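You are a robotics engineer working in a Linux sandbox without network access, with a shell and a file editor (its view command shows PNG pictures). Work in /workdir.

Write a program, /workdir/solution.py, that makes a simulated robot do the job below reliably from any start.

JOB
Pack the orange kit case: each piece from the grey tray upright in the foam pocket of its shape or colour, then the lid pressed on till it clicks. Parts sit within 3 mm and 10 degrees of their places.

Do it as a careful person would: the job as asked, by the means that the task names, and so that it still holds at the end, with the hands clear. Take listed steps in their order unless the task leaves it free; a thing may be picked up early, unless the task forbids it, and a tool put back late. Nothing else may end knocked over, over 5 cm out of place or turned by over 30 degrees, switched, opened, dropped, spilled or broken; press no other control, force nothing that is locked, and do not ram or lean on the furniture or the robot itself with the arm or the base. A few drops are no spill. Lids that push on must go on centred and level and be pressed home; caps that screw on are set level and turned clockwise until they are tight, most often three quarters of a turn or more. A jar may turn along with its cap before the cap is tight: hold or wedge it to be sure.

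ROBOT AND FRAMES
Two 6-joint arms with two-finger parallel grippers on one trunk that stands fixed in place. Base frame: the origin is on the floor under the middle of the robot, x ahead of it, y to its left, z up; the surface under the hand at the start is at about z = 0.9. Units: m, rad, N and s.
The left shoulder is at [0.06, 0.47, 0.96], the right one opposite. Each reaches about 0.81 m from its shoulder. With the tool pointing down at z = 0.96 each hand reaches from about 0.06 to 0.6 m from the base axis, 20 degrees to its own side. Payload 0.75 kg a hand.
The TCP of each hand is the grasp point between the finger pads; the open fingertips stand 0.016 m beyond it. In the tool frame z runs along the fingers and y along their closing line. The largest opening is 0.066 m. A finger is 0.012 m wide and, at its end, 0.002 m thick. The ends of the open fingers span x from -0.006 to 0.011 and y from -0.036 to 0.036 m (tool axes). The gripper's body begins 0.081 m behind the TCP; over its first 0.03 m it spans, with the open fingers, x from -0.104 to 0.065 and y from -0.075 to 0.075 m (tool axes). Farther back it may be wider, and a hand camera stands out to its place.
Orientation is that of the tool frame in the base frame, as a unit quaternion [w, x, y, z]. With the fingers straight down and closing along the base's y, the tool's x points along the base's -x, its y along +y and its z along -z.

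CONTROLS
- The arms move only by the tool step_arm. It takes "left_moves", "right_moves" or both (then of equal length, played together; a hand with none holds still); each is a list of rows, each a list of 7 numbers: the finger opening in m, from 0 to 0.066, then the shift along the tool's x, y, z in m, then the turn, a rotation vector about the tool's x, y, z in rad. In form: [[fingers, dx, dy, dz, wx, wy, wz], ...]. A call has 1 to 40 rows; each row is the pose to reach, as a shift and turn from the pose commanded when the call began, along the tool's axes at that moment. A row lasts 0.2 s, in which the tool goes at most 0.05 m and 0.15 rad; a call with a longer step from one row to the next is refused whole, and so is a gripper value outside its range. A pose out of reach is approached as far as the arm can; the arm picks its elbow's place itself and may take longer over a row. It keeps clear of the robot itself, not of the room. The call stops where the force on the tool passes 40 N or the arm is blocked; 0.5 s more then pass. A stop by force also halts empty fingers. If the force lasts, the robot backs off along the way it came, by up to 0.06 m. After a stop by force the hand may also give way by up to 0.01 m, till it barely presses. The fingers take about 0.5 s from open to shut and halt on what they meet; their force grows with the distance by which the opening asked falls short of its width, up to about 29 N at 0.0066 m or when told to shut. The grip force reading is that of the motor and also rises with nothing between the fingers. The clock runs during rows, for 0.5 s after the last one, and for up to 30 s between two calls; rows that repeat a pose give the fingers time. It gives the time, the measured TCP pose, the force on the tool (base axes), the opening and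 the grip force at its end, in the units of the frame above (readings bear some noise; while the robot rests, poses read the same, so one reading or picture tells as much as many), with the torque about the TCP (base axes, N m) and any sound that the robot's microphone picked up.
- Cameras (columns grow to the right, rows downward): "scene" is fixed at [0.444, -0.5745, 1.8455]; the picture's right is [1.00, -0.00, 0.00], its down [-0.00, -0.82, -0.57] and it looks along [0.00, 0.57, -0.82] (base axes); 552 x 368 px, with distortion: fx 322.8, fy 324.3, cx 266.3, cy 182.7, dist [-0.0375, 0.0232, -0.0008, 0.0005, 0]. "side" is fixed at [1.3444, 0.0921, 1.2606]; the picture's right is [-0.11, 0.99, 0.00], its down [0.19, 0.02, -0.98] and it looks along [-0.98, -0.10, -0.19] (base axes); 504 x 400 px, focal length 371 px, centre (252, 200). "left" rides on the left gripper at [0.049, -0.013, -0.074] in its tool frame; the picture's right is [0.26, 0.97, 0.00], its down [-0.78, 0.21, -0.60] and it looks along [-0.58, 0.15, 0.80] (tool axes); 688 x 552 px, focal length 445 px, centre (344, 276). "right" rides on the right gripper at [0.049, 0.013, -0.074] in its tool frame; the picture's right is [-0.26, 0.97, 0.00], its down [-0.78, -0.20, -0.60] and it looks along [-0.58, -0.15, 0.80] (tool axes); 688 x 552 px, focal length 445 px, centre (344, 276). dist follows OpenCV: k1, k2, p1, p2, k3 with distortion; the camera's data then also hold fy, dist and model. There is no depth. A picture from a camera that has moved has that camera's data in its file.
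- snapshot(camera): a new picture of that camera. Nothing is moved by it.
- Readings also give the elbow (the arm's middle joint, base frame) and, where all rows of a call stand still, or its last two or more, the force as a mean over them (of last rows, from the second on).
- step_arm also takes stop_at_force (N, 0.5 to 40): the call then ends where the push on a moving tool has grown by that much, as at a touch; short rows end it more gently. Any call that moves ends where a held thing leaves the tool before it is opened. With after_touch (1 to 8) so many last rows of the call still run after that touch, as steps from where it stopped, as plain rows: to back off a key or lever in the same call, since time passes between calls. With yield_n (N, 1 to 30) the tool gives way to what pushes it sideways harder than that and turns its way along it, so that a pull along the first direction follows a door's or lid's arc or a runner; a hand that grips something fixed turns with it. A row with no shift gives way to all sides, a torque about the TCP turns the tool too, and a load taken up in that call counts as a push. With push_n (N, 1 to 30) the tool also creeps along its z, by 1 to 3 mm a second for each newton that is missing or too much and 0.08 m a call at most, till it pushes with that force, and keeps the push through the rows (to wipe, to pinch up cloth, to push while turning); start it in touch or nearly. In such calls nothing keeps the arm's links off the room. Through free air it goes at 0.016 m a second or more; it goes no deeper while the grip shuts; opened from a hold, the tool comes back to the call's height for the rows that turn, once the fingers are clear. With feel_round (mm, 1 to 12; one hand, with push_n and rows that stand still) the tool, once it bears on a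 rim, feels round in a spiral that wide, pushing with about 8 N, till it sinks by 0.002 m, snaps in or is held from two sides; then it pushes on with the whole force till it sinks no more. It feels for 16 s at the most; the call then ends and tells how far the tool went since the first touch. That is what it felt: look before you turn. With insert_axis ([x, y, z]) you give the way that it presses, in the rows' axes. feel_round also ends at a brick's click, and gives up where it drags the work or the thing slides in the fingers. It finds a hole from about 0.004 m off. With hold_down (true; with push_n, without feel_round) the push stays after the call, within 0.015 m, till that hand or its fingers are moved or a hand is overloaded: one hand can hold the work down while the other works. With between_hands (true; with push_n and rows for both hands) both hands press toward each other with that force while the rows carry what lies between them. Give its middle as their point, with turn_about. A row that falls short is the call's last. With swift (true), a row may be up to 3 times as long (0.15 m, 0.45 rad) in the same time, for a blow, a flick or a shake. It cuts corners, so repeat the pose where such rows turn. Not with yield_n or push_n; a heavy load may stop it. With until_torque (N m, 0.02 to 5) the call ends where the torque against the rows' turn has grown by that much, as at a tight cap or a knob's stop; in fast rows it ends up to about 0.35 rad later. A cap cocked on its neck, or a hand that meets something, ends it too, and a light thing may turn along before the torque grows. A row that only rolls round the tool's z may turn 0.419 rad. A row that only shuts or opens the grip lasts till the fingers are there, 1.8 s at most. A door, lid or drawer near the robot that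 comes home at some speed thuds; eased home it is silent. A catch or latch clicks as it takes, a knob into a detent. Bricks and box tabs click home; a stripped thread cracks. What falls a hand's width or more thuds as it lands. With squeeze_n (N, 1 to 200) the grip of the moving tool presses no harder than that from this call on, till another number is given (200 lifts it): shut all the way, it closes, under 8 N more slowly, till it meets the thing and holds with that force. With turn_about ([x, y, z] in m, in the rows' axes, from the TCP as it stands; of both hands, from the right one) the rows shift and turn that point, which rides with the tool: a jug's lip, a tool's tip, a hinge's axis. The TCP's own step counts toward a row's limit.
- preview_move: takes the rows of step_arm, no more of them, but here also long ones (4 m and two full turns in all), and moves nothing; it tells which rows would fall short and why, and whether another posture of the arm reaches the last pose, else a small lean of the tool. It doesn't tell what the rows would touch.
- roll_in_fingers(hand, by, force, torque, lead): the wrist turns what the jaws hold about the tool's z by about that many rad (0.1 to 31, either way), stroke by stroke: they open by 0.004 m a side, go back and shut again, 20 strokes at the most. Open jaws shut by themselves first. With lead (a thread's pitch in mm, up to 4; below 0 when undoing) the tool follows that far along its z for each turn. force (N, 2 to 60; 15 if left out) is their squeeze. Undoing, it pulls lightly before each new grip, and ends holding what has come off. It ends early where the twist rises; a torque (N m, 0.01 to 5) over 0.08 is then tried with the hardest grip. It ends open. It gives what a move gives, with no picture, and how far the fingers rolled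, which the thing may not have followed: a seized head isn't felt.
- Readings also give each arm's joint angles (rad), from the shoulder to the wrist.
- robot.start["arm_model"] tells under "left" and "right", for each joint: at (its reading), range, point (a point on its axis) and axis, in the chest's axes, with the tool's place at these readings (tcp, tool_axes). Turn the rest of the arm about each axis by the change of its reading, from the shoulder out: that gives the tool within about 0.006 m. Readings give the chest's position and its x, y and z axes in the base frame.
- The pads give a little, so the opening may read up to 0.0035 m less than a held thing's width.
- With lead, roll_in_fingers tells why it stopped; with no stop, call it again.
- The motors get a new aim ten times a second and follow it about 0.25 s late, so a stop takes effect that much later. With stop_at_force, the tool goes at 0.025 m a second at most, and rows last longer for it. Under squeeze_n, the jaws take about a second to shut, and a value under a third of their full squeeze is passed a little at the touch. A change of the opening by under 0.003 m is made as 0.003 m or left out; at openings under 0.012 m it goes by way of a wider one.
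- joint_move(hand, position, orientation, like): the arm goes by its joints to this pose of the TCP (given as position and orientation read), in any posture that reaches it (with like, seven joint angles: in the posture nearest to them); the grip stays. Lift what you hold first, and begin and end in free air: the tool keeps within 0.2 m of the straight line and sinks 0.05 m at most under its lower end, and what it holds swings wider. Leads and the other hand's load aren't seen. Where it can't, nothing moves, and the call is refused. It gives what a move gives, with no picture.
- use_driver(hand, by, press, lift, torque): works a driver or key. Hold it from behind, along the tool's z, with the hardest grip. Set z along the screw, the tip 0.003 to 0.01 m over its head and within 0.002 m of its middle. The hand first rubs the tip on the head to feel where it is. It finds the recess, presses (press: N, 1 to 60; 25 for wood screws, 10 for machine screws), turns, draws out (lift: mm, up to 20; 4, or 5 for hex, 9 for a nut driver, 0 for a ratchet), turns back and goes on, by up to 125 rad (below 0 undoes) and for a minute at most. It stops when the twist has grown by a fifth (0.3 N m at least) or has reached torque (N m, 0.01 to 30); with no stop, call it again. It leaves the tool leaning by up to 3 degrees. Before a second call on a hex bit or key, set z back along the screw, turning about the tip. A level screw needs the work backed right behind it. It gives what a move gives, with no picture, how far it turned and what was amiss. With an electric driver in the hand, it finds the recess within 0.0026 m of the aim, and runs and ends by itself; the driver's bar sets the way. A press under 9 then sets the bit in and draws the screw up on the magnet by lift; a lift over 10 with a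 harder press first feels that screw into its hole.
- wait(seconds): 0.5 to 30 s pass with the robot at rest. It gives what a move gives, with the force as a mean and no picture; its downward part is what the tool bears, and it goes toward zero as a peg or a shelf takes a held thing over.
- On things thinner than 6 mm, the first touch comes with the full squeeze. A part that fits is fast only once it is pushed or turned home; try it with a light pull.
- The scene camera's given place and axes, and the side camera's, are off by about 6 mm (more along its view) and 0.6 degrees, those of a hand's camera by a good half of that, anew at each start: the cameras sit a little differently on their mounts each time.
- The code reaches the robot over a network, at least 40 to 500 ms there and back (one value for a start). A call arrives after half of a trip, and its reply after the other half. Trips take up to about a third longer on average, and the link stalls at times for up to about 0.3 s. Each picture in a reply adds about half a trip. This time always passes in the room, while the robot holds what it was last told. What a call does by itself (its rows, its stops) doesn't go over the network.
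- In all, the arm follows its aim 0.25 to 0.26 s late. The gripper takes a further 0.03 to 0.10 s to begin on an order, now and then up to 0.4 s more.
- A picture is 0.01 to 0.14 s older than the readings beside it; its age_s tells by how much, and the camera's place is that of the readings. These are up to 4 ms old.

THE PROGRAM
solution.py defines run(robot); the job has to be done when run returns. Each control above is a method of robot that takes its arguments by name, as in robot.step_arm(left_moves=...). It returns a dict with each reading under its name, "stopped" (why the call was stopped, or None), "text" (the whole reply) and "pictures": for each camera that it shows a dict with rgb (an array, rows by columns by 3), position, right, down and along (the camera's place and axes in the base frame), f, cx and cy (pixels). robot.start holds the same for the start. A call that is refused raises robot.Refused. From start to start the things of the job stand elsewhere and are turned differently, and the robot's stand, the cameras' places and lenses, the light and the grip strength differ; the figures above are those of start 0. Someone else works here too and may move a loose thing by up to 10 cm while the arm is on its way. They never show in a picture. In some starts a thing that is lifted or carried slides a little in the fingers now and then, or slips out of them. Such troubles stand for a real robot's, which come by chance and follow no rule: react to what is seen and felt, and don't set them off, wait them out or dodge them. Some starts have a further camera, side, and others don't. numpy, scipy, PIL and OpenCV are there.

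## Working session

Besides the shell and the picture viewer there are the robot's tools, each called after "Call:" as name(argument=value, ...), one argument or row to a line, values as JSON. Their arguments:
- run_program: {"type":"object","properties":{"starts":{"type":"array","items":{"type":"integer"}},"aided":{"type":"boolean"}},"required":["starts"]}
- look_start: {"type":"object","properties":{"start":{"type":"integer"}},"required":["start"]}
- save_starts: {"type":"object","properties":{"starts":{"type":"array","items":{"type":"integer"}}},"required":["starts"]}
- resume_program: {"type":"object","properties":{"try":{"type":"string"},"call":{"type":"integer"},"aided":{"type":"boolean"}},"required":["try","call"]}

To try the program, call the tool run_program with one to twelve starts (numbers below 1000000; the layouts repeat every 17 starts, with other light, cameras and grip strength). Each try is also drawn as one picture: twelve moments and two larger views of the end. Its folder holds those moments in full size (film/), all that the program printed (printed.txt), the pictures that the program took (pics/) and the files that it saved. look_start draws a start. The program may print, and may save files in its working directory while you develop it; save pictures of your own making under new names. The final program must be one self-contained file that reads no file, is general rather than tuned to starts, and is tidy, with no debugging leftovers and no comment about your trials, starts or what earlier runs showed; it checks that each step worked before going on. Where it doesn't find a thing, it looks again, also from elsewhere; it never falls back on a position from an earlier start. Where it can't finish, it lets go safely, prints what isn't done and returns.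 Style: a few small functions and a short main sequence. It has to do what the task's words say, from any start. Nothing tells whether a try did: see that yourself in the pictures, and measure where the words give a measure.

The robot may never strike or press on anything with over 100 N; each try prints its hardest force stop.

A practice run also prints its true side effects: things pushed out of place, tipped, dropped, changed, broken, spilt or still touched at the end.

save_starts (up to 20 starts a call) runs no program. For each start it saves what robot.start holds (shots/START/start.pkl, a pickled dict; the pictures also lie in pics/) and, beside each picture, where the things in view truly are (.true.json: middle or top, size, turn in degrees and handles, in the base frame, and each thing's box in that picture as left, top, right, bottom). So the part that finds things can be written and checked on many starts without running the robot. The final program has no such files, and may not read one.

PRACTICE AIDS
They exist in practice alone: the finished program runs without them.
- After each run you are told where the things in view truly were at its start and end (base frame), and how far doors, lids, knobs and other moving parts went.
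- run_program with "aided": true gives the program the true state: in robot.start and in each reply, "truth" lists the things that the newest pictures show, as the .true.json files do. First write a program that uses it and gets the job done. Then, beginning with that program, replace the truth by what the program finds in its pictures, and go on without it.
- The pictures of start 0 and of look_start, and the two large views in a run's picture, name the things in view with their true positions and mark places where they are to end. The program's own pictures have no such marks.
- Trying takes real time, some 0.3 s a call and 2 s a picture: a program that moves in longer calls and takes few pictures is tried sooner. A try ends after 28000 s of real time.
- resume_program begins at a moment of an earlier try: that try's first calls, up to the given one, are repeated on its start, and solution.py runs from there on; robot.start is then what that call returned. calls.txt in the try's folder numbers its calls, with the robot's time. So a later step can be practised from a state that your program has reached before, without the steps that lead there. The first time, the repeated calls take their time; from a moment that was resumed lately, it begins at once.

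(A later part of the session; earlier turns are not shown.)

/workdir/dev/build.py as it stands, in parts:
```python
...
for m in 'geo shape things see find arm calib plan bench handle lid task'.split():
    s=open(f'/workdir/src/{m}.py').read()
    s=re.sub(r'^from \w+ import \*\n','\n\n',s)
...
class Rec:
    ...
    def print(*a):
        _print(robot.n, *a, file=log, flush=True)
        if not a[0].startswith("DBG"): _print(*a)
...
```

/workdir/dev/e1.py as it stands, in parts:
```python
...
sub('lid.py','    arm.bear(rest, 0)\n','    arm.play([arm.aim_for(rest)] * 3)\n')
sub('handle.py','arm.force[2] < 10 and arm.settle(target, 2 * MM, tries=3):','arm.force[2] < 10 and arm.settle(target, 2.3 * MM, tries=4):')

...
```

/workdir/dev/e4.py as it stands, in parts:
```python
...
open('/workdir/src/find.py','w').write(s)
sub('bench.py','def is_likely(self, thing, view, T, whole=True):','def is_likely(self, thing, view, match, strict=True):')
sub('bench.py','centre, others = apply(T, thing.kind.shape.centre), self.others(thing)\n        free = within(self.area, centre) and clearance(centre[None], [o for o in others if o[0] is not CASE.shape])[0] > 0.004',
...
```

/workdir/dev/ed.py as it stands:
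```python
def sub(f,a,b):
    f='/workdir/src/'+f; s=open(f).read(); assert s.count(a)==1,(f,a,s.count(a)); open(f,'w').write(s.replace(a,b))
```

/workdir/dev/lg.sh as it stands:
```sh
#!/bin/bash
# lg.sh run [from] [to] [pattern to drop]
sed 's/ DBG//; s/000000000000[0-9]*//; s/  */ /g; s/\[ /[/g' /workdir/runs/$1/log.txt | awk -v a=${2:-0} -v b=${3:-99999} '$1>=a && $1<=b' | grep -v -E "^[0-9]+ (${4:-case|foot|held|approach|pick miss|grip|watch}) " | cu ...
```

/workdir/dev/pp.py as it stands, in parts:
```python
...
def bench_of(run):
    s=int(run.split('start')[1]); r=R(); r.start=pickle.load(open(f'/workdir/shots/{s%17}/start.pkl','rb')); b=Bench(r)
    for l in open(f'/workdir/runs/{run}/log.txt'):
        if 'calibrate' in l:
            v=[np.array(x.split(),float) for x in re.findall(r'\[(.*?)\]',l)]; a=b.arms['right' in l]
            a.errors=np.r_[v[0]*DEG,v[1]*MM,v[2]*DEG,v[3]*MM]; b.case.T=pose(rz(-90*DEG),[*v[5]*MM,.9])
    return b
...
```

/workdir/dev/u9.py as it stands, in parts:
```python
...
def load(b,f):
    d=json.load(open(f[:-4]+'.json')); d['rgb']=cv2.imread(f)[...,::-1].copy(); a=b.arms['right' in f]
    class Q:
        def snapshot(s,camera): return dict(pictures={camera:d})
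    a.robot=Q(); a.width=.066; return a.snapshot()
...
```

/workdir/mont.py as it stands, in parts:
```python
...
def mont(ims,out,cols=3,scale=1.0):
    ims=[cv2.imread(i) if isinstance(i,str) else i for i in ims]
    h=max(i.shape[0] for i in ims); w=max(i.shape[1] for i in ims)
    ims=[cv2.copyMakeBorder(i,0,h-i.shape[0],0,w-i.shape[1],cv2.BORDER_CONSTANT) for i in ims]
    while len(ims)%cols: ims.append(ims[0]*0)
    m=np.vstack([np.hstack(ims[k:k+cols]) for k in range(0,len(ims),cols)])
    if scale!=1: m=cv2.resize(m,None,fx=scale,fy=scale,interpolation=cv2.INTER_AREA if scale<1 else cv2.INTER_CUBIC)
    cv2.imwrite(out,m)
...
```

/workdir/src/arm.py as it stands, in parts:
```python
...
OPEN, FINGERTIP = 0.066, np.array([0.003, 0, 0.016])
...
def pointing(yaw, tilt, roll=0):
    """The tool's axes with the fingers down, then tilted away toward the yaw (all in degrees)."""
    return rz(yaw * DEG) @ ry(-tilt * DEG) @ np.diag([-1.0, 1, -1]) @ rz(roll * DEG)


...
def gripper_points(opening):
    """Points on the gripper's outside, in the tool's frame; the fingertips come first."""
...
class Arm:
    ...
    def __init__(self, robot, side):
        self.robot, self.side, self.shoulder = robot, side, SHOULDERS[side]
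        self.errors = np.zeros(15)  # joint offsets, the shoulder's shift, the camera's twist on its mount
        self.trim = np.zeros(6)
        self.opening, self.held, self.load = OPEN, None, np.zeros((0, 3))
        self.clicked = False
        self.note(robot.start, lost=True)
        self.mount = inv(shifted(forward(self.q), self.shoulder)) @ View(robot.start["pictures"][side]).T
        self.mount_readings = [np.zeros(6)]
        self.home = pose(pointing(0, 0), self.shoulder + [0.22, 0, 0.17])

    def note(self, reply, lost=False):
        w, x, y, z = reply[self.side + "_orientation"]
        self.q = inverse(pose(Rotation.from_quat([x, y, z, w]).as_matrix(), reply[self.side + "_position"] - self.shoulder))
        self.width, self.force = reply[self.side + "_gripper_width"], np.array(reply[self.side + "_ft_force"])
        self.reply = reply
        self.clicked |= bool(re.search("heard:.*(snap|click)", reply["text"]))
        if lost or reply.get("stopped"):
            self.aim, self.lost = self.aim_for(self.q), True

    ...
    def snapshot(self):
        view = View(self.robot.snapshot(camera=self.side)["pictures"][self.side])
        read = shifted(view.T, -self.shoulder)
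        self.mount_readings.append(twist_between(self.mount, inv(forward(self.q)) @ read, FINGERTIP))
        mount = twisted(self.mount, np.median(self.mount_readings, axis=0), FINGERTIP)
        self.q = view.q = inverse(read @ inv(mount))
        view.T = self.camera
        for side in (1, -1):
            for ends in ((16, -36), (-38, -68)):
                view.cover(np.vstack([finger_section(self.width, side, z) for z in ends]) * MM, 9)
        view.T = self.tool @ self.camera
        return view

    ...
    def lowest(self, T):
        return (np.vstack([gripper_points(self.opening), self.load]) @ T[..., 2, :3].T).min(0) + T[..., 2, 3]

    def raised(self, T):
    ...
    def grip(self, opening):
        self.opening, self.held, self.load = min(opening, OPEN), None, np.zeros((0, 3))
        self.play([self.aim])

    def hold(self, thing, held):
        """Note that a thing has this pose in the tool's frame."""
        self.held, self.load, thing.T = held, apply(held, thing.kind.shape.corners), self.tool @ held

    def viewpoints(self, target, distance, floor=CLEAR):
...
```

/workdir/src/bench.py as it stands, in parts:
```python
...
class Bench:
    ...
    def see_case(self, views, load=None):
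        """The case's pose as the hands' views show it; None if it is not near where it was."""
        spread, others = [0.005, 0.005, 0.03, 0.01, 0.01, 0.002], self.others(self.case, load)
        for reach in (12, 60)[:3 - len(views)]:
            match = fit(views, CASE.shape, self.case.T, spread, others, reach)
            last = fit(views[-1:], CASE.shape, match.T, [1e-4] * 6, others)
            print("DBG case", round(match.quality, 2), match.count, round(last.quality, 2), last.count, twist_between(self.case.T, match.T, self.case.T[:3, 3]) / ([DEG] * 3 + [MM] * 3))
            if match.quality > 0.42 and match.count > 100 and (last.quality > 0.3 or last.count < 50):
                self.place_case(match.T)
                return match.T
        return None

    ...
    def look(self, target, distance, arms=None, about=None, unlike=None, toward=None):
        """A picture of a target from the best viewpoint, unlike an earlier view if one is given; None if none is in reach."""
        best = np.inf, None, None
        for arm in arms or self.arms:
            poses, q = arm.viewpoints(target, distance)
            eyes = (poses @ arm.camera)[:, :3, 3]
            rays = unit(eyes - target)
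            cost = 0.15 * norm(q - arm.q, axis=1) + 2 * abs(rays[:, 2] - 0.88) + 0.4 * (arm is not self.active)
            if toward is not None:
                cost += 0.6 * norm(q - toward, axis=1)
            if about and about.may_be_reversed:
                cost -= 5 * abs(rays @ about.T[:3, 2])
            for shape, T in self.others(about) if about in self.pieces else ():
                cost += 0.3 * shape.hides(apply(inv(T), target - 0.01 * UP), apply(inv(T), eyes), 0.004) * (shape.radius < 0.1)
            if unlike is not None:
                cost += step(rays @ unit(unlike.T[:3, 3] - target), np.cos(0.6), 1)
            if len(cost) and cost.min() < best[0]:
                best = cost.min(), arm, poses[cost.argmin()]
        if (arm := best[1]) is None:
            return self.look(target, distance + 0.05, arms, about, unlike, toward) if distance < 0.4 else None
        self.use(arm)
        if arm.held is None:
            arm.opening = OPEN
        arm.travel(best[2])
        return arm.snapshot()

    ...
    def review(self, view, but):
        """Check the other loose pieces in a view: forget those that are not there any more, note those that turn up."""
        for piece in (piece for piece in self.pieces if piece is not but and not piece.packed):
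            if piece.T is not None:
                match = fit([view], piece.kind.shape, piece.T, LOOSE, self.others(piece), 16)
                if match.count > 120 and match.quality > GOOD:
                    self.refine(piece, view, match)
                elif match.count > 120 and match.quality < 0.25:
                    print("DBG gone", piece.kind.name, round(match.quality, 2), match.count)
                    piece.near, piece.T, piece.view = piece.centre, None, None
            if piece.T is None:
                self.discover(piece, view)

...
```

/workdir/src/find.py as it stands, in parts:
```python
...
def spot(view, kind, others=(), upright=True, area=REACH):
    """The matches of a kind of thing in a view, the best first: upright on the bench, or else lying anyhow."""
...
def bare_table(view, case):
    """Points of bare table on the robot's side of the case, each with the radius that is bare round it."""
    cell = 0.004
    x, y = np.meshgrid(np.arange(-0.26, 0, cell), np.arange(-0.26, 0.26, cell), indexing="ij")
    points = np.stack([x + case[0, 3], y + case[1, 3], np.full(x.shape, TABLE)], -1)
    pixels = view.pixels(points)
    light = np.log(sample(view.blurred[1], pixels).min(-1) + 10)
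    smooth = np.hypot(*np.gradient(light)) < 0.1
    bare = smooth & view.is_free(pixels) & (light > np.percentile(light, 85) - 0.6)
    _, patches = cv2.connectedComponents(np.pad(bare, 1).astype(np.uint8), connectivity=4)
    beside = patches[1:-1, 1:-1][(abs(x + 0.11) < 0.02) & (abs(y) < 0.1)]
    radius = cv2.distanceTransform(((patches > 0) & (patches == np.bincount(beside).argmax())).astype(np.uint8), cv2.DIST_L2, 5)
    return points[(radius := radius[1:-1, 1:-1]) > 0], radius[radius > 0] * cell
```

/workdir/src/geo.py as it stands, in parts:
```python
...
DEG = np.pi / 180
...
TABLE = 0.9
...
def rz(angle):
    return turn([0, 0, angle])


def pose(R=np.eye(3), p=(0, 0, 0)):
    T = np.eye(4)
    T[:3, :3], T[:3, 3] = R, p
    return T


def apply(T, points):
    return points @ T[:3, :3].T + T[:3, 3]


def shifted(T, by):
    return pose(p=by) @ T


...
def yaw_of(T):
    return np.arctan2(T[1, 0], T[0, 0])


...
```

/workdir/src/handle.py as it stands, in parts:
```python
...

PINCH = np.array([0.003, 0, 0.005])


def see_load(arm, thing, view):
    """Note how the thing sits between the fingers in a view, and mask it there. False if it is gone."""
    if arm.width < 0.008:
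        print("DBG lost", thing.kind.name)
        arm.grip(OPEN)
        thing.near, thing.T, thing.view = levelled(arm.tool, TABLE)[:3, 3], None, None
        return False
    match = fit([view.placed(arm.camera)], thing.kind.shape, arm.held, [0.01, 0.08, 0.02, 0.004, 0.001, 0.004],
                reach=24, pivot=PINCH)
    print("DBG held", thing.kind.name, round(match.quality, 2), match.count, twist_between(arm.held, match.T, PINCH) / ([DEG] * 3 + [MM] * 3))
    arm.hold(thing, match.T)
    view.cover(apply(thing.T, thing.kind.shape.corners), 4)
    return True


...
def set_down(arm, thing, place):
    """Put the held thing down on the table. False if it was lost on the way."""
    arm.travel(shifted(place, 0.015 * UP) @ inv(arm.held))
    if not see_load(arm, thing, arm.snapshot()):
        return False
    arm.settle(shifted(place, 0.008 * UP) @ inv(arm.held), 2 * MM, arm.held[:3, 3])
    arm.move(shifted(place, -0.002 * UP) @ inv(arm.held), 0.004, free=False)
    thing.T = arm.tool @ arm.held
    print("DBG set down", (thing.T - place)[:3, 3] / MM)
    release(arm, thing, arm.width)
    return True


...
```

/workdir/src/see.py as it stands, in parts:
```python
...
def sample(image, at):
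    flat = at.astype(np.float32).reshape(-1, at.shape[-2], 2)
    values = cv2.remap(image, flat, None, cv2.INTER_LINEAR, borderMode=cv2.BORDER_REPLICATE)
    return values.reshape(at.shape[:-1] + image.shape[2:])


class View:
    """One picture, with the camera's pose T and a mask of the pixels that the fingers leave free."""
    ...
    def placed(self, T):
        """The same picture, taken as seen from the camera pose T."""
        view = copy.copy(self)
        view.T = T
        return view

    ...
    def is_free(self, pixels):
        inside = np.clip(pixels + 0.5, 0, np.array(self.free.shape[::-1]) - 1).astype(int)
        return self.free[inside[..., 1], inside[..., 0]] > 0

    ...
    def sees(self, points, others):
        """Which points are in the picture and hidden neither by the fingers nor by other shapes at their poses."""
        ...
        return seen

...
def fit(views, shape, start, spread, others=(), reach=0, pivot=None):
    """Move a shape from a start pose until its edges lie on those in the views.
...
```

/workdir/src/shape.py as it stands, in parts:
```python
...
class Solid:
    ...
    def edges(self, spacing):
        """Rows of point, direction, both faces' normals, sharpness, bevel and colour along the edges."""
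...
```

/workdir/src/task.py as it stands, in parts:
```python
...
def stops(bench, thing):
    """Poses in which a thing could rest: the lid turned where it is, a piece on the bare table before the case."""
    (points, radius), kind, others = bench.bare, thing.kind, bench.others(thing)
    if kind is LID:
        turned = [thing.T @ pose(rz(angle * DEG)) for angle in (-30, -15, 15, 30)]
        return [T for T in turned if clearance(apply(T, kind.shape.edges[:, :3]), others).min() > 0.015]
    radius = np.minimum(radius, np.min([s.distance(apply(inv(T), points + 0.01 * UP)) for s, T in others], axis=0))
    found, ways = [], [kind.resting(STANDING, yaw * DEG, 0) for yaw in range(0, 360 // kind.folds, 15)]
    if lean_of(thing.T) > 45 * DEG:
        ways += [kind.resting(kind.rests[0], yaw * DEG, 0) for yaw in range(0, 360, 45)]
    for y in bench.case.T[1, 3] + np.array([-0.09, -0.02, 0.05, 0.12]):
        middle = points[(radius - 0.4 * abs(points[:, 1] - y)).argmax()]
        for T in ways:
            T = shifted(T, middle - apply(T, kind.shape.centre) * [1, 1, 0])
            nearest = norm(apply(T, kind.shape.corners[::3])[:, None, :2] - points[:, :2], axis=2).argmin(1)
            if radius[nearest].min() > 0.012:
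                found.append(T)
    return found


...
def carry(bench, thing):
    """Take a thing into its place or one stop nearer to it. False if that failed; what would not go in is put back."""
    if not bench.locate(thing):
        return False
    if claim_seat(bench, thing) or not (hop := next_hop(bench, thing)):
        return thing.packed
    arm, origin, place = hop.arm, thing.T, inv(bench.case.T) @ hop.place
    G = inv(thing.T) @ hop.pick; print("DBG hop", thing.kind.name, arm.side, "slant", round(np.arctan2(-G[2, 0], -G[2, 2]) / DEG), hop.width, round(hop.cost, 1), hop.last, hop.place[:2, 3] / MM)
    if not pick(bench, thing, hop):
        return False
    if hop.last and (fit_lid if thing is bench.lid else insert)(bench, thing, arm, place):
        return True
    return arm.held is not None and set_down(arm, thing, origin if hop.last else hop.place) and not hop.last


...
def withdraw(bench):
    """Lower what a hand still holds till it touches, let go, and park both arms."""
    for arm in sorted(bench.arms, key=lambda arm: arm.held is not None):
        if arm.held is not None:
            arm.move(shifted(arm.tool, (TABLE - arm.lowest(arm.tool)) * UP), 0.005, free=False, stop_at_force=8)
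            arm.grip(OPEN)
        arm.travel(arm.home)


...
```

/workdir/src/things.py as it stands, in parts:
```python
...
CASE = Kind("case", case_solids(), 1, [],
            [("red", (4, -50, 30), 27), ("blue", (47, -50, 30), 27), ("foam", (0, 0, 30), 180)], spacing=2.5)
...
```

```bash
cd /workdir/dev; ./lg.sh 031_start10 | grep -v -E "locate .* True|press|radio 0\.[0-9]* [01]\.[0-9]* 0\.[0-9]*$"; ./lg.sh 031_start15 | grep -v -E "locate .* True|press|found|seated"
```

```text
21 calibrate right 6 1.05 [-0.5 0. -0.3 2.3 0.4 2.6] [0.1 -0.5 -0.1] [0.4 0.2 0.1] [-0.8 -1.6 2.5] [-1.4 -1.7 2. ] [513.6 22.8]
35 calibrate left 6 1.1 [-0.2 0.1 0.3 2.3 -0.7 -2.6] [-6.4 -3.5 0.5] [-0.2 -0.1 -0.1] [-5.6 3.9 6.7] [-4.9 2.5 5.2] [513.6 22.8]
38 found lid [466.8 -347. 934.1] 1 0.63 326
41 found meter [428.9 379.9 925.4] 0 0.7 602
41 found battery [370.3 254.9 922.5] 1 0.75 198
41 found sealant [409. 473.9 931.1] 1 0.52 345
41 found hot transmitter [503.4 233.8 928.7] 0 0.61 268
41 found cold transmitter [552.7 353.1 915.9] 68 0.51 265
41 found union [495.8 307.8 923.9] 1 0.62 252
41 found union [416.4 309.5 925.9] 0 0.54 251
45 found radio [439.6 171.6 925.6] 1 0.71 220
47 hop meter left slant 35 0.05 7.3 True [551.4 70.9]
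81 found case [513.7 20.8 915.7] 0 0.44 897
83 not there case
95 found case [514.4 23.3 916.1] 0 0.55 944
97 not there case
112 found case [514. 22.5 914.5] 0 0.76 1164
114 gone meter 0.14 359
129 seated meter 0.59 697 [-0.1 -0.5 -0.2 0.3 1. -0.4]
131 hop battery left slant 60 0.036 13.4 True [551.4 -18.6]
160 set down [0.8 -1.8 1.1]
164 hop sealant left slant 50 0.029 9.8 True [551.9 -66.7]
188 seated sealant 0.54 486 [-1.1 -1.4 -0. 0.8 -0.1 0.2]
190 hop hot transmitter left slant 25 0.021 5.5 True [484.3 19.4]
210 seated hot transmitter 0.58 354 [0.5 0.6 0.6 -0.3 0.1 -0.1]
212 hop cold transmitter left slant 45 0.021 7.1 True [484.1 -24.2]
236 seated cold transmitter 0.65 353 [0.7 0.2 0.2 0.2 -0.5 0.1]
238 hop radio left slant 10 0.022 10.9 False [365.6 2.8]
252 set down [0.1 -1.1 0.4]
256 locate radio 0.67 220 False [367.3 1.5 923.6] 1.3
258 hop radio right slant 20 0.022 5.6 True [483.8 -67.3]
281 seated radio 0.7 314 [0.4 -0.1 -0. -0.6 -0.9 -1.1]
285 hop union left slant 15 0.021 5.3 True [483.3 64.7]
308 seated union 0.62 200 [-0.2 -0.3 -0. -0.8 -0.2 0.1]
310 hop union left slant 10 0.021 5.1 True [482.9 112.4]
332 seated union 0.61 200 [0.2 1.4 -0.2 -1. 1.3 0.1]
334 hop battery left slant 5 0.036 13.7 False [365.6 70.8]
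349 set down [1.3 -2.4 -0.5]
353 locate battery 0.83 154 False [367. 67.7 921.9] 0.2
355 hop battery right slant -50 0.02 8.9 True [550.6 -20.1]
384 STOP step_arm stopped in row 5 (right hand): it sank and bears again, or is held from two sides; the commanded pose is now the measured one
393 seated battery 0.65 256 [0.3 -1. -1. 1.1 0.9 -0.5]
397 seated meter 0.63 549 [0.5 -1. 0.3 0.8 1.2 -0.3]
397 seated battery 0.72 236 [0.6 -0.4 -0.5 0.6 0.8 -0.4]
397 seated sealant 0.56 433 [0.8 0.2 0.1 -0.3 1. 0.5]
397 seated hot transmitter 0.58 354 [-0.4 0.7 0.1 -0.3 -0.5 0. ]
397 seated cold transmitter 0.61 352 [-0.3 0.8 -0. -0.1 -1.1 -0.3]
397 seated radio 0.8 299 [0. -0.1 -0.3 -0.5 -1.1 -0.9]
397 seated union 0.57 200 [-0.9 -0.2 0.4 -0.8 -0.7 0.3]
397 seated union 0.59 195 [-2.5 -0.1 -0.1 0.2 -0.5 -0.1]
399 hop lid right slant 45 0.014 9.9 True [512.6 21.4]
414 rim [1.2 1.5 66.7] [68.5 66.3 67.2 65. ]
418 rim [2.4 2.5 42.4] [34.3 41.5 43.4 50.5]
420 rim [2.9 3.9 40.2] [32.5 40.9 39.5 48. ]
422 rim [-3.3 0.1 25.6] [27.4 27.6 23.6 23.8]
426 heard: snap
432 The case is packed and its lid has clicked shut.
20 calibrate right 6 1.34 [-0.7 0. -0.1 1.9 2.4 0.9] [2.5 1.2 0.6] [0.2 0.2 0. ] [2.1 -2.2 0.5] [1.5 -2. 0.4] [460.9 -78.7]
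36 calibrate left 6 1.48 [0.6 -0.3 -0. -3.7 2.7 -2.6] [10.2 7.9 -0.1] [-0.2 -0.1 -0.1] [0.6 -0.3 2.8] [0.5 0.4 2.5] [460.9 -78.7]
43 radio 0.96 0.99 0.0
43 radio 0.73 0.91 0.0
43 radio 0.73 0.91 0.0
43 radio 0.74 0.9 0.0
43 radio 0.87 0.98 0.44
43 radio 0.97 1.0 0.32
43 radio 0.68 0.9 0.36
43 radio 0.75 0.94 0.39
45 radio 0.78 0.96 0.0
45 radio 0.69 0.98 0.0
45 radio 0.75 0.98 0.01
45 radio 0.76 0.95 0.0
45 radio 0.69 0.98 0.02
45 radio 0.75 0.98 0.01
45 radio 0.98 0.99 0.0
45 radio 0.71 0.98 0.02
45 radio 0.72 0.95 0.0
45 radio 0.93 0.99 0.0
45 radio 0.9 0.99 0.0
45 radio 0.9 0.99 0.0
45 radio 0.9 0.99 0.0
45 radio 0.9 0.99 0.0
45 radio 0.97 0.99 0.32
45 radio 0.9 0.99 0.0
45 radio 0.9 0.99 0.0
45 radio 0.77 0.99 0.0
45 radio 0.89 0.96 0.75
45 radio 0.87 0.99 0.0
45 radio 0.89 0.97 0.57
45 radio 0.94 0.99 0.0
45 radio 0.94 0.99 0.0
45 radio 0.94 0.99 0.0
45 radio 0.94 0.99 0.0
45 radio 0.71 0.95 0.48
45 radio 0.76 0.99 0.0
45 radio 0.76 0.99 0.0
45 radio 0.92 0.96 0.45
45 radio 0.79 0.99 0.29
45 radio 0.87 0.96 0.61
45 radio 0.78 0.99 0.2
45 radio 0.79 0.99 0.23
47 radio 0.94 0.98 0.0
47 radio 0.94 0.98 0.0
47 radio 0.92 0.97 0.0
47 radio 0.92 0.98 0.0
47 radio 0.92 0.98 0.0
47 radio 0.93 0.98 0.1
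47 radio 0.93 0.98 0.08
47 radio 0.93 0.98 0.07
47 radio 0.94 0.99 0.28
47 radio 0.94 0.99 0.27
47 radio 0.94 0.99 0.27
47 radio 0.94 0.99 0.26
47 radio 0.99 0.99 0.52
47 radio 0.76 0.9 0.0
47 radio 0.95 0.99 0.24
47 radio 0.95 0.99 0.24
47 radio 0.99 0.99 0.44
47 radio 0.98 0.99 0.41
47 radio 0.95 0.99 0.35
47 radio 0.95 0.99 0.37
49 radio 0.68 0.97 0.62
49 radio 0.7 0.97 0.63
49 radio 0.84 0.95 0.67
49 radio 0.72 0.93 0.0
49 radio 0.95 0.95 0.44
49 radio 0.94 0.95 0.33
49 radio 0.71 0.93 0.0
49 radio 0.83 0.9 0.0
49 radio 0.71 0.92 0.25
49 radio 0.87 0.95 0.0
51 radio 0.88 0.96 0.44
51 radio 0.77 0.95 0.0
51 radio 0.77 0.95 0.0
53 radio 0.8 0.9 0.79
53 radio 0.8 0.9 0.0
53 radio 0.79 0.9 0.0
53 radio 0.8 0.9 0.0
53 radio 0.91 0.95 0.0
53 radio 0.84 0.9 0.0
53 radio 0.81 0.94 0.81
53 radio 0.86 0.9 0.0
53 radio 0.83 0.9 0.0
53 radio 0.69 0.91 0.48
53 radio 0.77 0.9 0.0
53 radio 0.79 0.9 0.0
55 radio 0.82 0.94 0.87
57 hop meter left slant -45 0.04 10.9 True [499.2 -30.9]
84 hop battery right slant 40 0.036 7.0 True [499.1 -120.3]
111 hop sealant left slant 0 0.029 10.8 False [316.9 25.3]
122 set down [0.8 -0.5 -0.9]
126 locate sealant 0.51 339 False [317.6 24.7 925.6] 1.0
128 hop sealant right slant 5 0.029 6.0 True [498.6 -168.9]
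152 hop hot transmitter left slant 35 0.021 6.4 True [431.4 -82.3]
174 hop cold transmitter left slant 0 0.021 9.8 False [316.9 25.3]
185 set down [0.6 -0.4 -0. ]
189 locate cold transmitter 0.63 259 False [318. 24.4 925.1] 0.2
191 hop cold transmitter right slant 5 0.021 4.9 True [430.6 -125.6]
216 hop radio left slant 5 0.022 10.8 False [316.9 25.3]
233 set down [0.5 0.4 -0.7]
237 locate radio 0.7 220 False [317. 24.9 922.6] 0.7
239 hop radio right slant 10 0.022 5.3 True [430.5 -168.8]
265 hop union left slant 25 0.021 5.7 True [430.7 -36.5]
289 hop union left slant 15 0.021 5.3 True [431.6 10.7]
319 hop lid right slant 15 0.014 5.4 True [461.1 -78.7]
331 rim [1.7 0.4 69.7] [68.5 70.9 68.6 70.9]
333 rim [-4. -3. 41.4] [33.3 41.3 41.5 49.6]
334 rim [-4. -3.1 41.4] [33.3 41.3 41.5 49.6]
336 rim [-0.2 0.3 24.7] [23.4 25.3 24.1 26. ]
340 heard: snap
346 The case is packed and its lid has clicked shut.
```

```bash
cd /workdir/dev; sed -i '/DBG radio/d' ../src/find.py; sed -i 's/| cut -c1-170/| grep -v -E "^[0-9]+ radio " | cut -c1-170/' lg.sh; ./lg.sh 031_start16 47 72 xx; ./lg.sh 031_start16 222 234 xx; echo; ./lg.sh 031_start10 47 160 xx; ./lg.sh 031_start10 355 393 xx
```

```text
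47 locate meter 0.68 594 True [463. 367.4 926.1] 0.0
47 hop meter left slant -30 0.04 7.3 True [507.3 8.6]
49 approach 0.71 451 [0.2 0.1 -0. -0.5 -0.1 -0. ]
51 pick miss [0.5 0.3 -0.8]
52 grip 0.0395 0.04 32.9 [0.4 0.3 -1.3]
54 held meter 0.69 371 [-0.3 0.1 -0.2 0.2 -0. -0.2]
57 held meter 0.65 359 [0.1 7. -0.1 0.9 0. 5.3]
57 case 0.57 251 0.57 251 [-0. 0.2 -0.1 0. 0.1 -0.1]
59 held meter 0.65 359 [0. -0. 0. 0. -0. 0.]
59 case 0.56 247 0.56 247 [-0. 0.2 -0. -0.1 -0. 0.2]
61 held meter 0.64 359 [0. -0. -0. 0. 0. -0.]
61 case 0.57 249 0.57 249 [-0. 0.3 -0. -0.1 -0.1 -0. ]
63 held meter 0.66 359 [-0. 0. 0. -0. 0. 0.]
63 case 0.58 249 0.58 249 [-0. 0.2 0. 0.2 -0.2 0.3]
65 held meter 0.64 359 [0. -0. 0. 0. -0. -0.1]
65 case 0.57 252 0.57 252 [-0. 0.3 -0. 0. 0.2 0.2]
68 held meter 0.71 359 [0. 0.1 -0. -0.1 0. 0.3]
70 set down [1.4 -0.7 -0.4]
224 locate radio 0.7 215 False [326.9 11.7 906.9] 94.9
226 locate radio 0.74 186 True [325.6 11.3 910.4] 88.2
226 hop radio right slant 65 0.022 12.2 True [437.4 -128.4]
230 approach 0.1 161 [0. -0. -0.1 -0.9 -1. -0.6]
232 found radio [342.8 -68.6 902.8] 96 0.75 214

47 locate meter 0.73 476 True [428.6 379.9 926.2] 0.0
47 hop meter left slant 35 0.05 7.3 True [551.4 70.9]
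49 approach 0.73 261 [-0.5 0.6 -0. -0.9 -0.2 -0.3]
51 pick miss [0.8 0.3 -1. ]
52 grip 0.0494 0.05 32.7 [0.7 0.7 -1.1]
54 held meter 0.7 393 [0.1 0.1 0.2 -0.2 0.3 -0.1]
56 held meter 0.6 392 [0.1 -0.5 0.1 0.1 -0.1 -0.2]
56 case 0.68 106 0.68 106 [0. 0.1 -0.3 -0.3 -0.3 1.4]
58 held meter 0.49 392 [-0.3 -0.1 -0.3 0. 0. -0.1]
58 case 0.65 135 0.76 26 [-0. -0. 0.5 1.1 2.1 -1.3]
60 foot [-0.9 0.1 5. ] [0. -0.1 0.1] [3.3 -3.5 -2.3]
61 foot [-0.7 2. 1.1] [0.1 -1.1 -0.3] [-1. 0.3 7.4]
61 foot [-0.7 2. 1.1] [0.1 -1.1 -0.3] [-1. 0.3 7.4]
61 foot [-0.7 2. 1.1] [0.1 -1.1 -0.3] [-1. 0.3 7.4]
63 held meter 0.6 392 [0.3 1. 0.3 -0.1 -0. 0.1]
63 case 0.69 100 0.69 100 [0. 0.1 -0.5 -1.4 -2.4 1.1]
63 case 0.69 100 0.69 100 [0. 0.1 -0.5 -1.4 -2.4 1.1]
81 found case [513.7 20.8 915.7] 0 0.44 897
83 not there case
95 found case [514.4 23.3 916.1] 0 0.55 944
97 not there case
112 found case [514. 22.5 914.5] 0 0.76 1164
114 locate case 0.77 788 True [513.9 22.7 914.5] 0.0
114 gone meter 0.14 359
117 held meter 0.61 392 [-0.2 -0.2 -0. -0.2 -0. 0.2]
117 case 0.67 107 0.67 107 [0. 0.1 -0.4 -1. -0.8 1.4]
119 held meter 0.49 394 [-0.3 -0. -0.3 0.1 -0. -0.1]
119 case 0.63 137 0.74 27 [0.1 -0.1 0.4 0.9 1.8 -0.5]
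121 foot [0.4 -0.4 5.8] [-0.1 0.1 0.1] [1.5 -1.7 -3.5]
122 foot [-0. -1.3 -12.9] [0.1 0.3 -0.4] [1.3 -2. -0.7]
122 foot [-0. -1.3 -12.9] [0.1 0.3 -0.4] [1.3 -2. -0.7]
123 foot [-0.5 -0.7 -17.2] [0.1 0.1 -0.3] [0.9 -0.9 -1.6]
127 case 0.79 321 0.79 321 [-0.1 0.1 -0.2 -0.5 -0.4 0.2]
129 case 0.75 629 0.75 629 [-0.2 -0.1 0.1 0. 0. -0.4]
129 seated meter 0.59 697 [-0.1 -0.5 -0.2 0.3 1. -0.4]
131 locate battery 0.77 198 True [369.6 257.2 927.5] 0.0
131 hop battery left slant 60 0.036 13.4 True [551.4 -18.6]
133 approach 0.56 71 [-0. 0. 0.1 -1.4 -0.8 -3.9]
135 pick miss [-0. -1.4 0.2]
136 grip 0.035 0.036 32.6 [0.3 0.5 0.3]
138 held battery 0.77 73 [-0.3 -1.9 -0.2 -5.4 0.8 -1.4]
140 held battery 0.82 73 [-0.4 0.4 0.1 0.1 -0.3 -0.5]
140 case 0.75 404 0.75 404 [-0.1 0.2 -0.1 0.4 -0.1 0.4]
142 held battery 0.65 115 [-0.7 -8.3 -0.7 1. 0.2 -0.8]
142 case 0.72 496 0.6 92 [0. 0.2 0. -0. 0.1 0.3]
147 foot [-1.2 -2.7 0.2] [0.8 0.6 -0.2] [-1.6 1.8 -0.9]
148 foot [-1.1 0.2 -0.8] [0.5 -0.4 0.2] [0.9 -2.2 4.7]
148 foot [-1.1 0.2 -0.8] [0.5 -0.4 0.2] [0.9 -2.2 4.7]
148 foot [-1.1 0.2 -0.8] [0.5 -0.4 0.2] [0.9 -2.2 4.7]
150 held battery 0.69 104 [0.7 -0.9 0.7 1.8 -0.2 -2.4]
150 case 0.74 342 0.74 342 [-0.1 0. -0.1 0.2 -0. 0.2]
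152 held battery 0.72 105 [0.5 0. 0.1 -0. 0.1 0. ]
152 case 0.75 342 0.75 342 [-0.1 -0. -0. -0.1 0.1 -0. ]
154 held battery 0.68 106 [0. 0.1 -0. -0. 0. 0. ]
154 case 0.74 342 0.74 342 [-0.1 -0. 0. -0.1 0.2 0.1]
156 held battery 0.7 106 [0.3 -0.1 -0. 0. 0.1 -0.1]
156 case 0.74 348 0.74 348 [-0.1 -0. 0. 0. -0.3 0.3]
158 held battery 0.92 73 [-0.4 10.2 -0. -2.6 0. 4.8]
160 set down [0.8 -1.8 1.1]
355 locate battery 0.58 198 True [365.5 69.4 925.2] 0.0
355 hop battery right slant -50 0.02 8.9 True [550.6 -20.1]
359 approach 0.61 198 [0.2 -0.1 -1.3 1.4 1.7 -3.3]
361 pick miss [0.2 0.7 1.3]
362 grip 0.019 0.02 32.8 [0.3 0.6 1.1]
364 held battery 0.43 74 [0.9 1.9 1. 2. -0.2 -2. ]
367 held battery 0.47 74 [-0.1 -0.1 -0.7 0.1 0.3 -0.4]
367 case 0.78 405 0.78 405 [0. -0. 0.1 0.4 0.6 0.3]
369 held battery 0.47 73 [-0.3 -0.6 0.2 -0.1 -0.2 0. ]
369 case 0.73 692 0.7 273 [0.1 -0.2 -0.1 0.1 0.1 0.1]
372 foot [-0.2 -0.4 5.1] [-0. -0. 0.3] [-5.4 -2.2 -2.2]
373 foot [-1.5 1.7 0.1] [0.5 -0.4 -0. ] [2.1 0. 7.3]
373 foot [-1.5 1.7 0.1] [0.5 -0.4 -0. ] [2.1 0. 7.3]
373 foot [-1.5 1.7 0.1] [0.5 -0.4 -0. ] [2.1 0. 7.3]
375 held battery 0.46 74 [0.2 0.7 -0.2 0.1 0.2 0.1]
375 case 0.76 419 0.77 418 [0.1 -0.1 0.1 -0.1 0.1 0.4]
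377 held battery 0.44 74 [-0. -0.9 -0.2 -0. -0.1 -0.1]
377 case 0.75 694 0.74 284 [0.1 -0.2 -0.1 0.1 0.1 0.1]
382 foot [0.6 1.1 5.8] [0.1 -0.4 0.1] [3.5 3.5 -0.7]
383 foot [-1.6 1.9 -0.1] [1.1 -0.6 -0.3] [0.1 -0.4 5.2]
384 STOP step_arm stopped in row 5 (right hand): it sank and bears again, or is held from two sides; the commanded pose is now the measured one
384 foot [0.1 -1.4 -19.8] [1.9 -0.3 -0.2] [-1.2 -0.7 0.9]
385 foot [0.1 -1. -19.6] [0.1 0.3 -0.1] [-4.3 -3.1 0.2]
391 case 0.75 693 0.75 693 [0.1 -0.1 -0.5 -1. -1.8 0.5]
393 case 0.69 356 0.69 356 [0.2 0. 0. -0.2 0.2 0.2]
393 seated battery 0.65 256 [0.3 -1. -1. 1.1 0.9 -0.5]
```

```bash
cd /workdir/dev; head -12 ../runs/031_start6/log.txt | cut -c1-200; head -12 ../runs/031_start6/calls.txt; ls ../runs/031_start6/pics | head
```

```text
20 DBG calibrate right 6 0.83 [ 1.5 -0.1  0.3 -2.7 -0.4  1.3] [-0.1  2.1 -0.3] [-0.1  0.2  0. ] [ 3.7 -0.3  1.8] [ 2.6 -1.1  2.8] [460.3 -74.9]
36 DBG calibrate left 6 1.17 [ 0.4  0.1  0.2  1.7 -0.5  0.2] [-14.6  -2.8   0.3] [-0.   0.2  0. ] [ 6.6 -4.8 -5.7] [ 5.7 -4.3 -4.5] [460.3 -74.9]
40 DBG found lid [ 510.  -375.9  936.1] 1 0.5 500
43 DBG found meter [459.4 307.3 925.7] 0 0.64 554
43 DBG found battery [381.  105.7 921.3] 0 0.75 198
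43 DBG found sealant [342.1 312.4 905.4] 126 0.62 108
43 DBG radio 0.8 0.96 0.82
43 DBG found radio [389.1 158.3 928. ] 1 0.68 220
43 DBG found union [492.  181.8 924.8] 1 0.59 207
45 DBG found union [475.3 111.8 925.7] 1 0.61 254
49 DBG found hot transmitter [309.3 184.1 926.8] 0 0.57 262
49 DBG found cold transmitter [476.9 269.7 902.8] 103 0.43 96
1 1.3 s step_arm
2 2.1 s joint_move
3 6.2 s step_arm
4 7.4 s step_arm
5 8.3 s joint_move
6 10.1 s step_arm
7 10.2 s snapshot
8 15.5 s step_arm
9 15.7 s snapshot
10 19.3 s step_arm
11 19.4 s snapshot
12 23.1 s step_arm
000_left.json
000_left.png
000_right.json
000_right.png
000_scene.json
000_scene.png
000_side.json
000_side.png
008_scene.json
008_scene.png
```

```bash
cd /workdir/dev; python pp.py 031_start10 56 138 140 142 158 364; cp ../v/a.png ../v/b.png; cat > u26.py <<'E'
from pp import *
run='031_start6'; b=bench_of(run); f=f'/workdir/runs/{run}/pics/008_scene'; d=json.load(open(f+'.json')); d['rgb']=cv2.imread(f+'.png')[...,::-1].copy(); view=View(d)
m=spot(view,CASE)[0]; print(m.quality,m.T[:3,3]); case=b.case.T; print(yaw_of(m.T)/DEG)
view=view.placed(case@inv(m.T)@view.T)
cell = 0.004
x, y = np.meshgrid(np.arange(-0.26, 0, cell), np.arange(-0.26, 0.26, cell), indexing="ij")
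points = np.stack([x + case[0, 3], y + case[1, 3], np.full(x.shape, TABLE)], -1)
pixels = view.pixels(points); rgb=sample(view.blurred[1], pixels)
light = np.log(rgb.min(-1) + 10)
smooth = np.hypot(*np.gradient(light)) < 0.1
bare = smooth & view.is_free(pixels) & (light > np.percentile(light, 85) - 0.6)
big=lambda a:cv2.resize(a,None,fx=5,fy=5,interpolation=cv2.INTER_NEAREST)
mont([cv2.imread(f+'.png'),big(np.clip(rgb[...,::-1],0,255).astype(np.uint8)),big(cv2.merge([(smooth*255).astype(np.uint8),(bare*255).astype(np.uint8),(bare*255).astype(np.uint8)]))],'../v/a.png',3,1)
E
python u26.py
```

```text
0.5912988212230068 [ 0.5 -0.1  0.9]
-89.68713850940959
```

View /workdir/v/a.png

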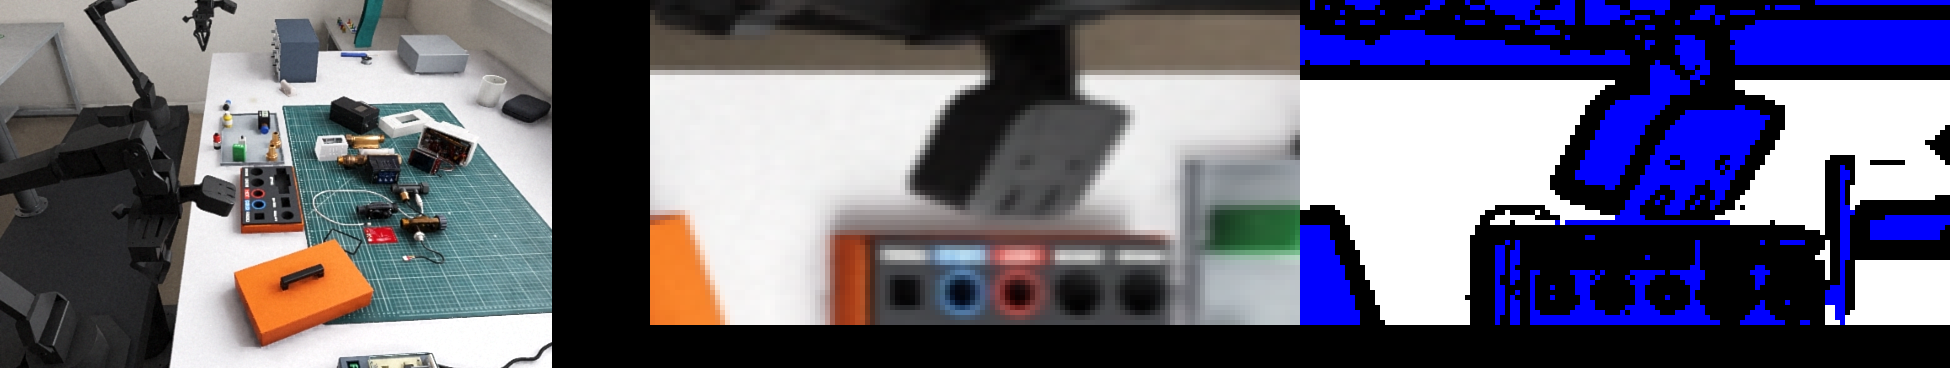

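View /workdir/v/b.png

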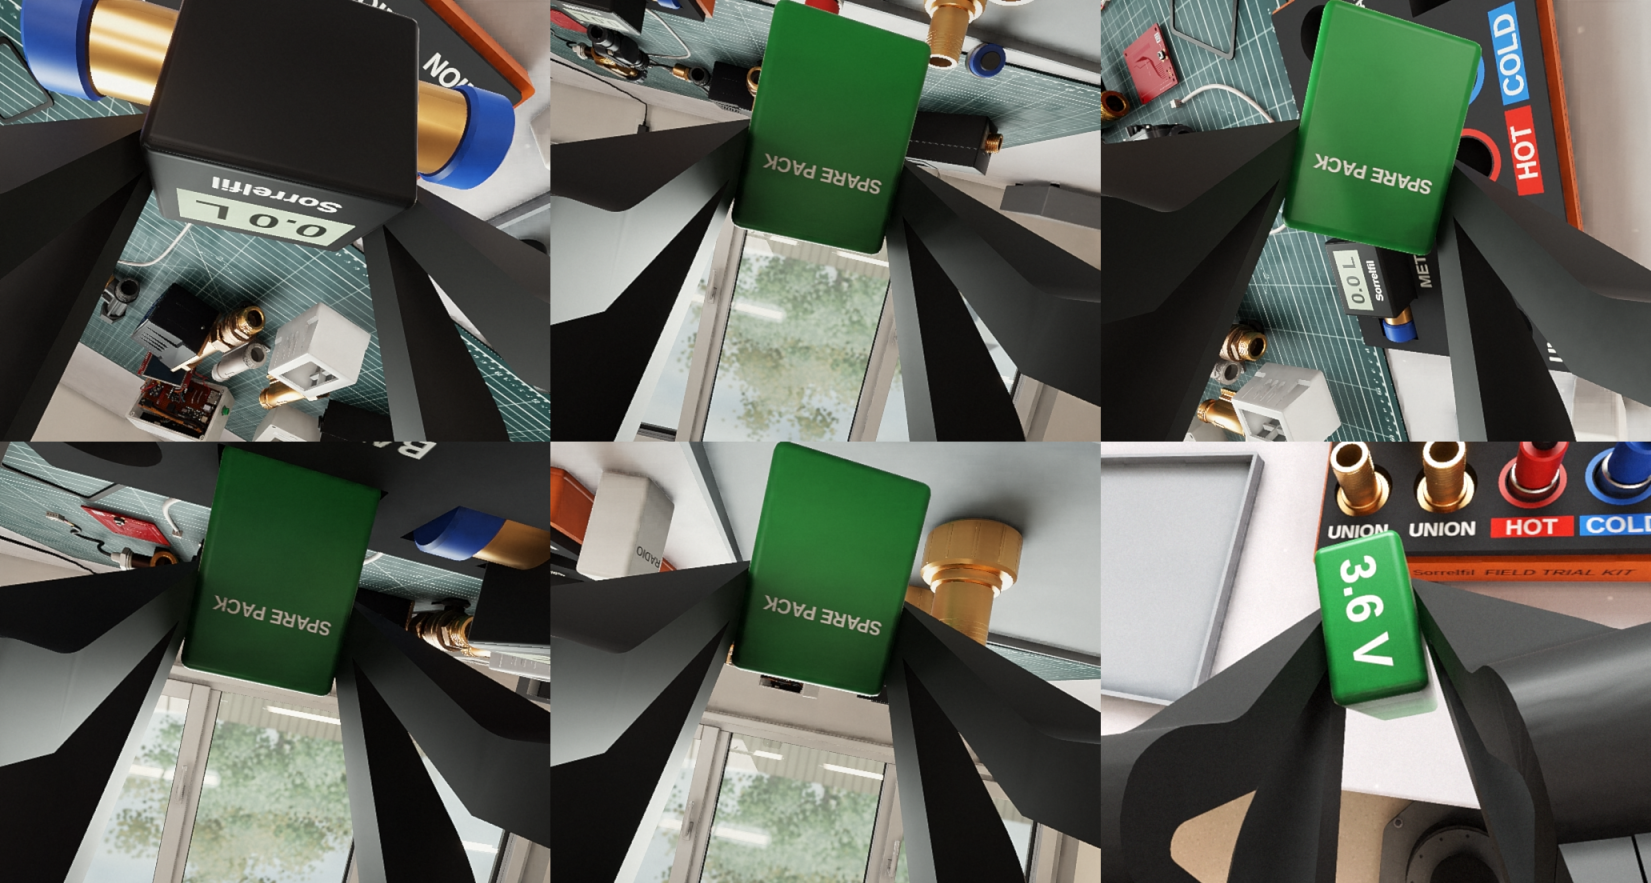

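```bash
cd /workdir/dev; cat > e5.py <<'E'
from ed import sub
sub('arm.py','''        self.home = pose(pointing(0, 0), self.shoulder + [0.22, 0, 0.17])
''','''        self.home = shifted(pose(rz(0.5 * np.sign(self.shoulder[1]))) @ pose(pointing(0, 0), [0.22, 0, 0.17]), self.shoulder)
''')
sub('find.py','''    radius = cv2.distanceTransform(((patches > 0) & (patches == np.bincount(beside).argmax())).astype(np.uint8), cv2.DIST_L2, 5)
''','''    radius = cv2.distanceTransform(np.isin(patches, beside[beside > 0]).astype(np.uint8), cv2.DIST_L2, 5)
''')
sub('arm.py','''        self.opening, self.held, self.load = OPEN, None, np.zeros((0, 3))
        self.clicked = False
''','''        self.opening, self.thing, self.held = OPEN, None, None  # what the hand holds, and its pose in the tool's frame
        self.view, self.clicked = None, False
''')
sub('arm.py','''        self.reply = reply
''','''        self.reply = reply
        if self.thing:
            self.thing.T = self.tool @ self.held
''')
sub('arm.py','''        view = View(self.robot.snapshot(camera=self.side)''','''        self.view = view = View(self.robot.snapshot(camera=self.side)''')
sub('arm.py','''        return (np.vstack([gripper_points(self.opening), self.load]) @ T[..., 2, :3].T).min(0) + T[..., 2, 3]
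''','''        load = [apply(self.held, self.thing.kind.shape.corners)] if self.thing else []
        return (np.vstack([gripper_points(self.opening)] + load) @ T[..., 2, :3].T).min(0) + T[..., 2, 3]
''')
sub('arm.py','''        self.opening, self.held, self.load = min(opening, OPEN), None, np.zeros((0, 3))
''','''        self.opening, self.thing = min(opening, OPEN), None
''')
sub('arm.py','''        """Note that a thing has this pose in the tool's frame."""
        self.held, self.load, thing.T = held, apply(held, thing.kind.shape.corners), self.tool @ held
''','''        self.thing, self.held, thing.T = thing, held, self.tool @ held
''')
for f in ('bench.py','handle.py','task.py'):
    s=open('/workdir/src/'+f).read()
    s=s.replace('if arm.held is None:','if not arm.thing:').replace('arm.held is not None and','arm.thing and').replace('if arm.held is not None:','if arm.thing:').replace('key=lambda arm: arm.held is not None','key=lambda arm: bool(arm.thing)')
    open('/workdir/src/'+f,'w').write(s)
sub('bench.py','''            if unlike is not None:
''','''            if arm.thing:
                marks = apply(self.case.T if self.case.T is not None else pose(p=target), CASE.shape.edges[::8, :3])
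                cost += [4 - 4 * arm.view.placed(T @ arm.camera).sees(marks, ()).mean() for T in poses]
            if unlike is not None:
''')
sub('bench.py','match.count > 100 and (last','match.count > 70 and (last')
sub('bench.py','''        for piece in (piece for piece in self.pieces if piece is not but and not piece.packed):
''','''        for piece in (p for p in self.pieces if not p.packed and p not in [but] + [arm.thing for arm in self.arms]):
''')
sub('handle.py','''    match = fit([view.placed(arm.camera)], thing.kind.shape, arm.held, [0.01, 0.08, 0.02, 0.004, 0.001, 0.004],
                reach=24, pivot=PINCH)
''','''    kept, slid = (fit([view.placed(arm.camera)], thing.kind.shape, arm.held, spread, reach=reach, pivot=PINCH)
                  for spread, reach in (([0.005, 0.005, 0.005, 0.001, 0.001, 0.001], 0), (IN_HAND, 24)))
    match = slid if slid.quality > 1.03 * kept.quality else kept
''')
sub('handle.py','''print("DBG held", thing.kind.name, round(match.quality, 2), match.count,''','''print("DBG held", thing.kind.name, round(kept.quality, 2), round(slid.quality, 2), match.count,''')
sub('handle.py','''PINCH = np.array([0.003, 0, 0.005])
''','''PINCH = np.array([0.003, 0, 0.005])
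IN_HAND = [0.01, 0.08, 0.02, 0.004, 0.001, 0.004]  # how a thing may slide between the fingers
''')
sub('handle.py','''    thing.T = arm.tool @ arm.held
    print("DBG set down"''','''    print("DBG set down"''')
sub('task.py','''    radius = np.minimum(radius, np.min(''','''    if not len(points):
        return []
    radius = np.minimum(radius, np.min(''')
E
python e5.py; grep -n "arm.held is\|\.load" ../src/*.py; python build.py 3000
```

```text
(no output)
```

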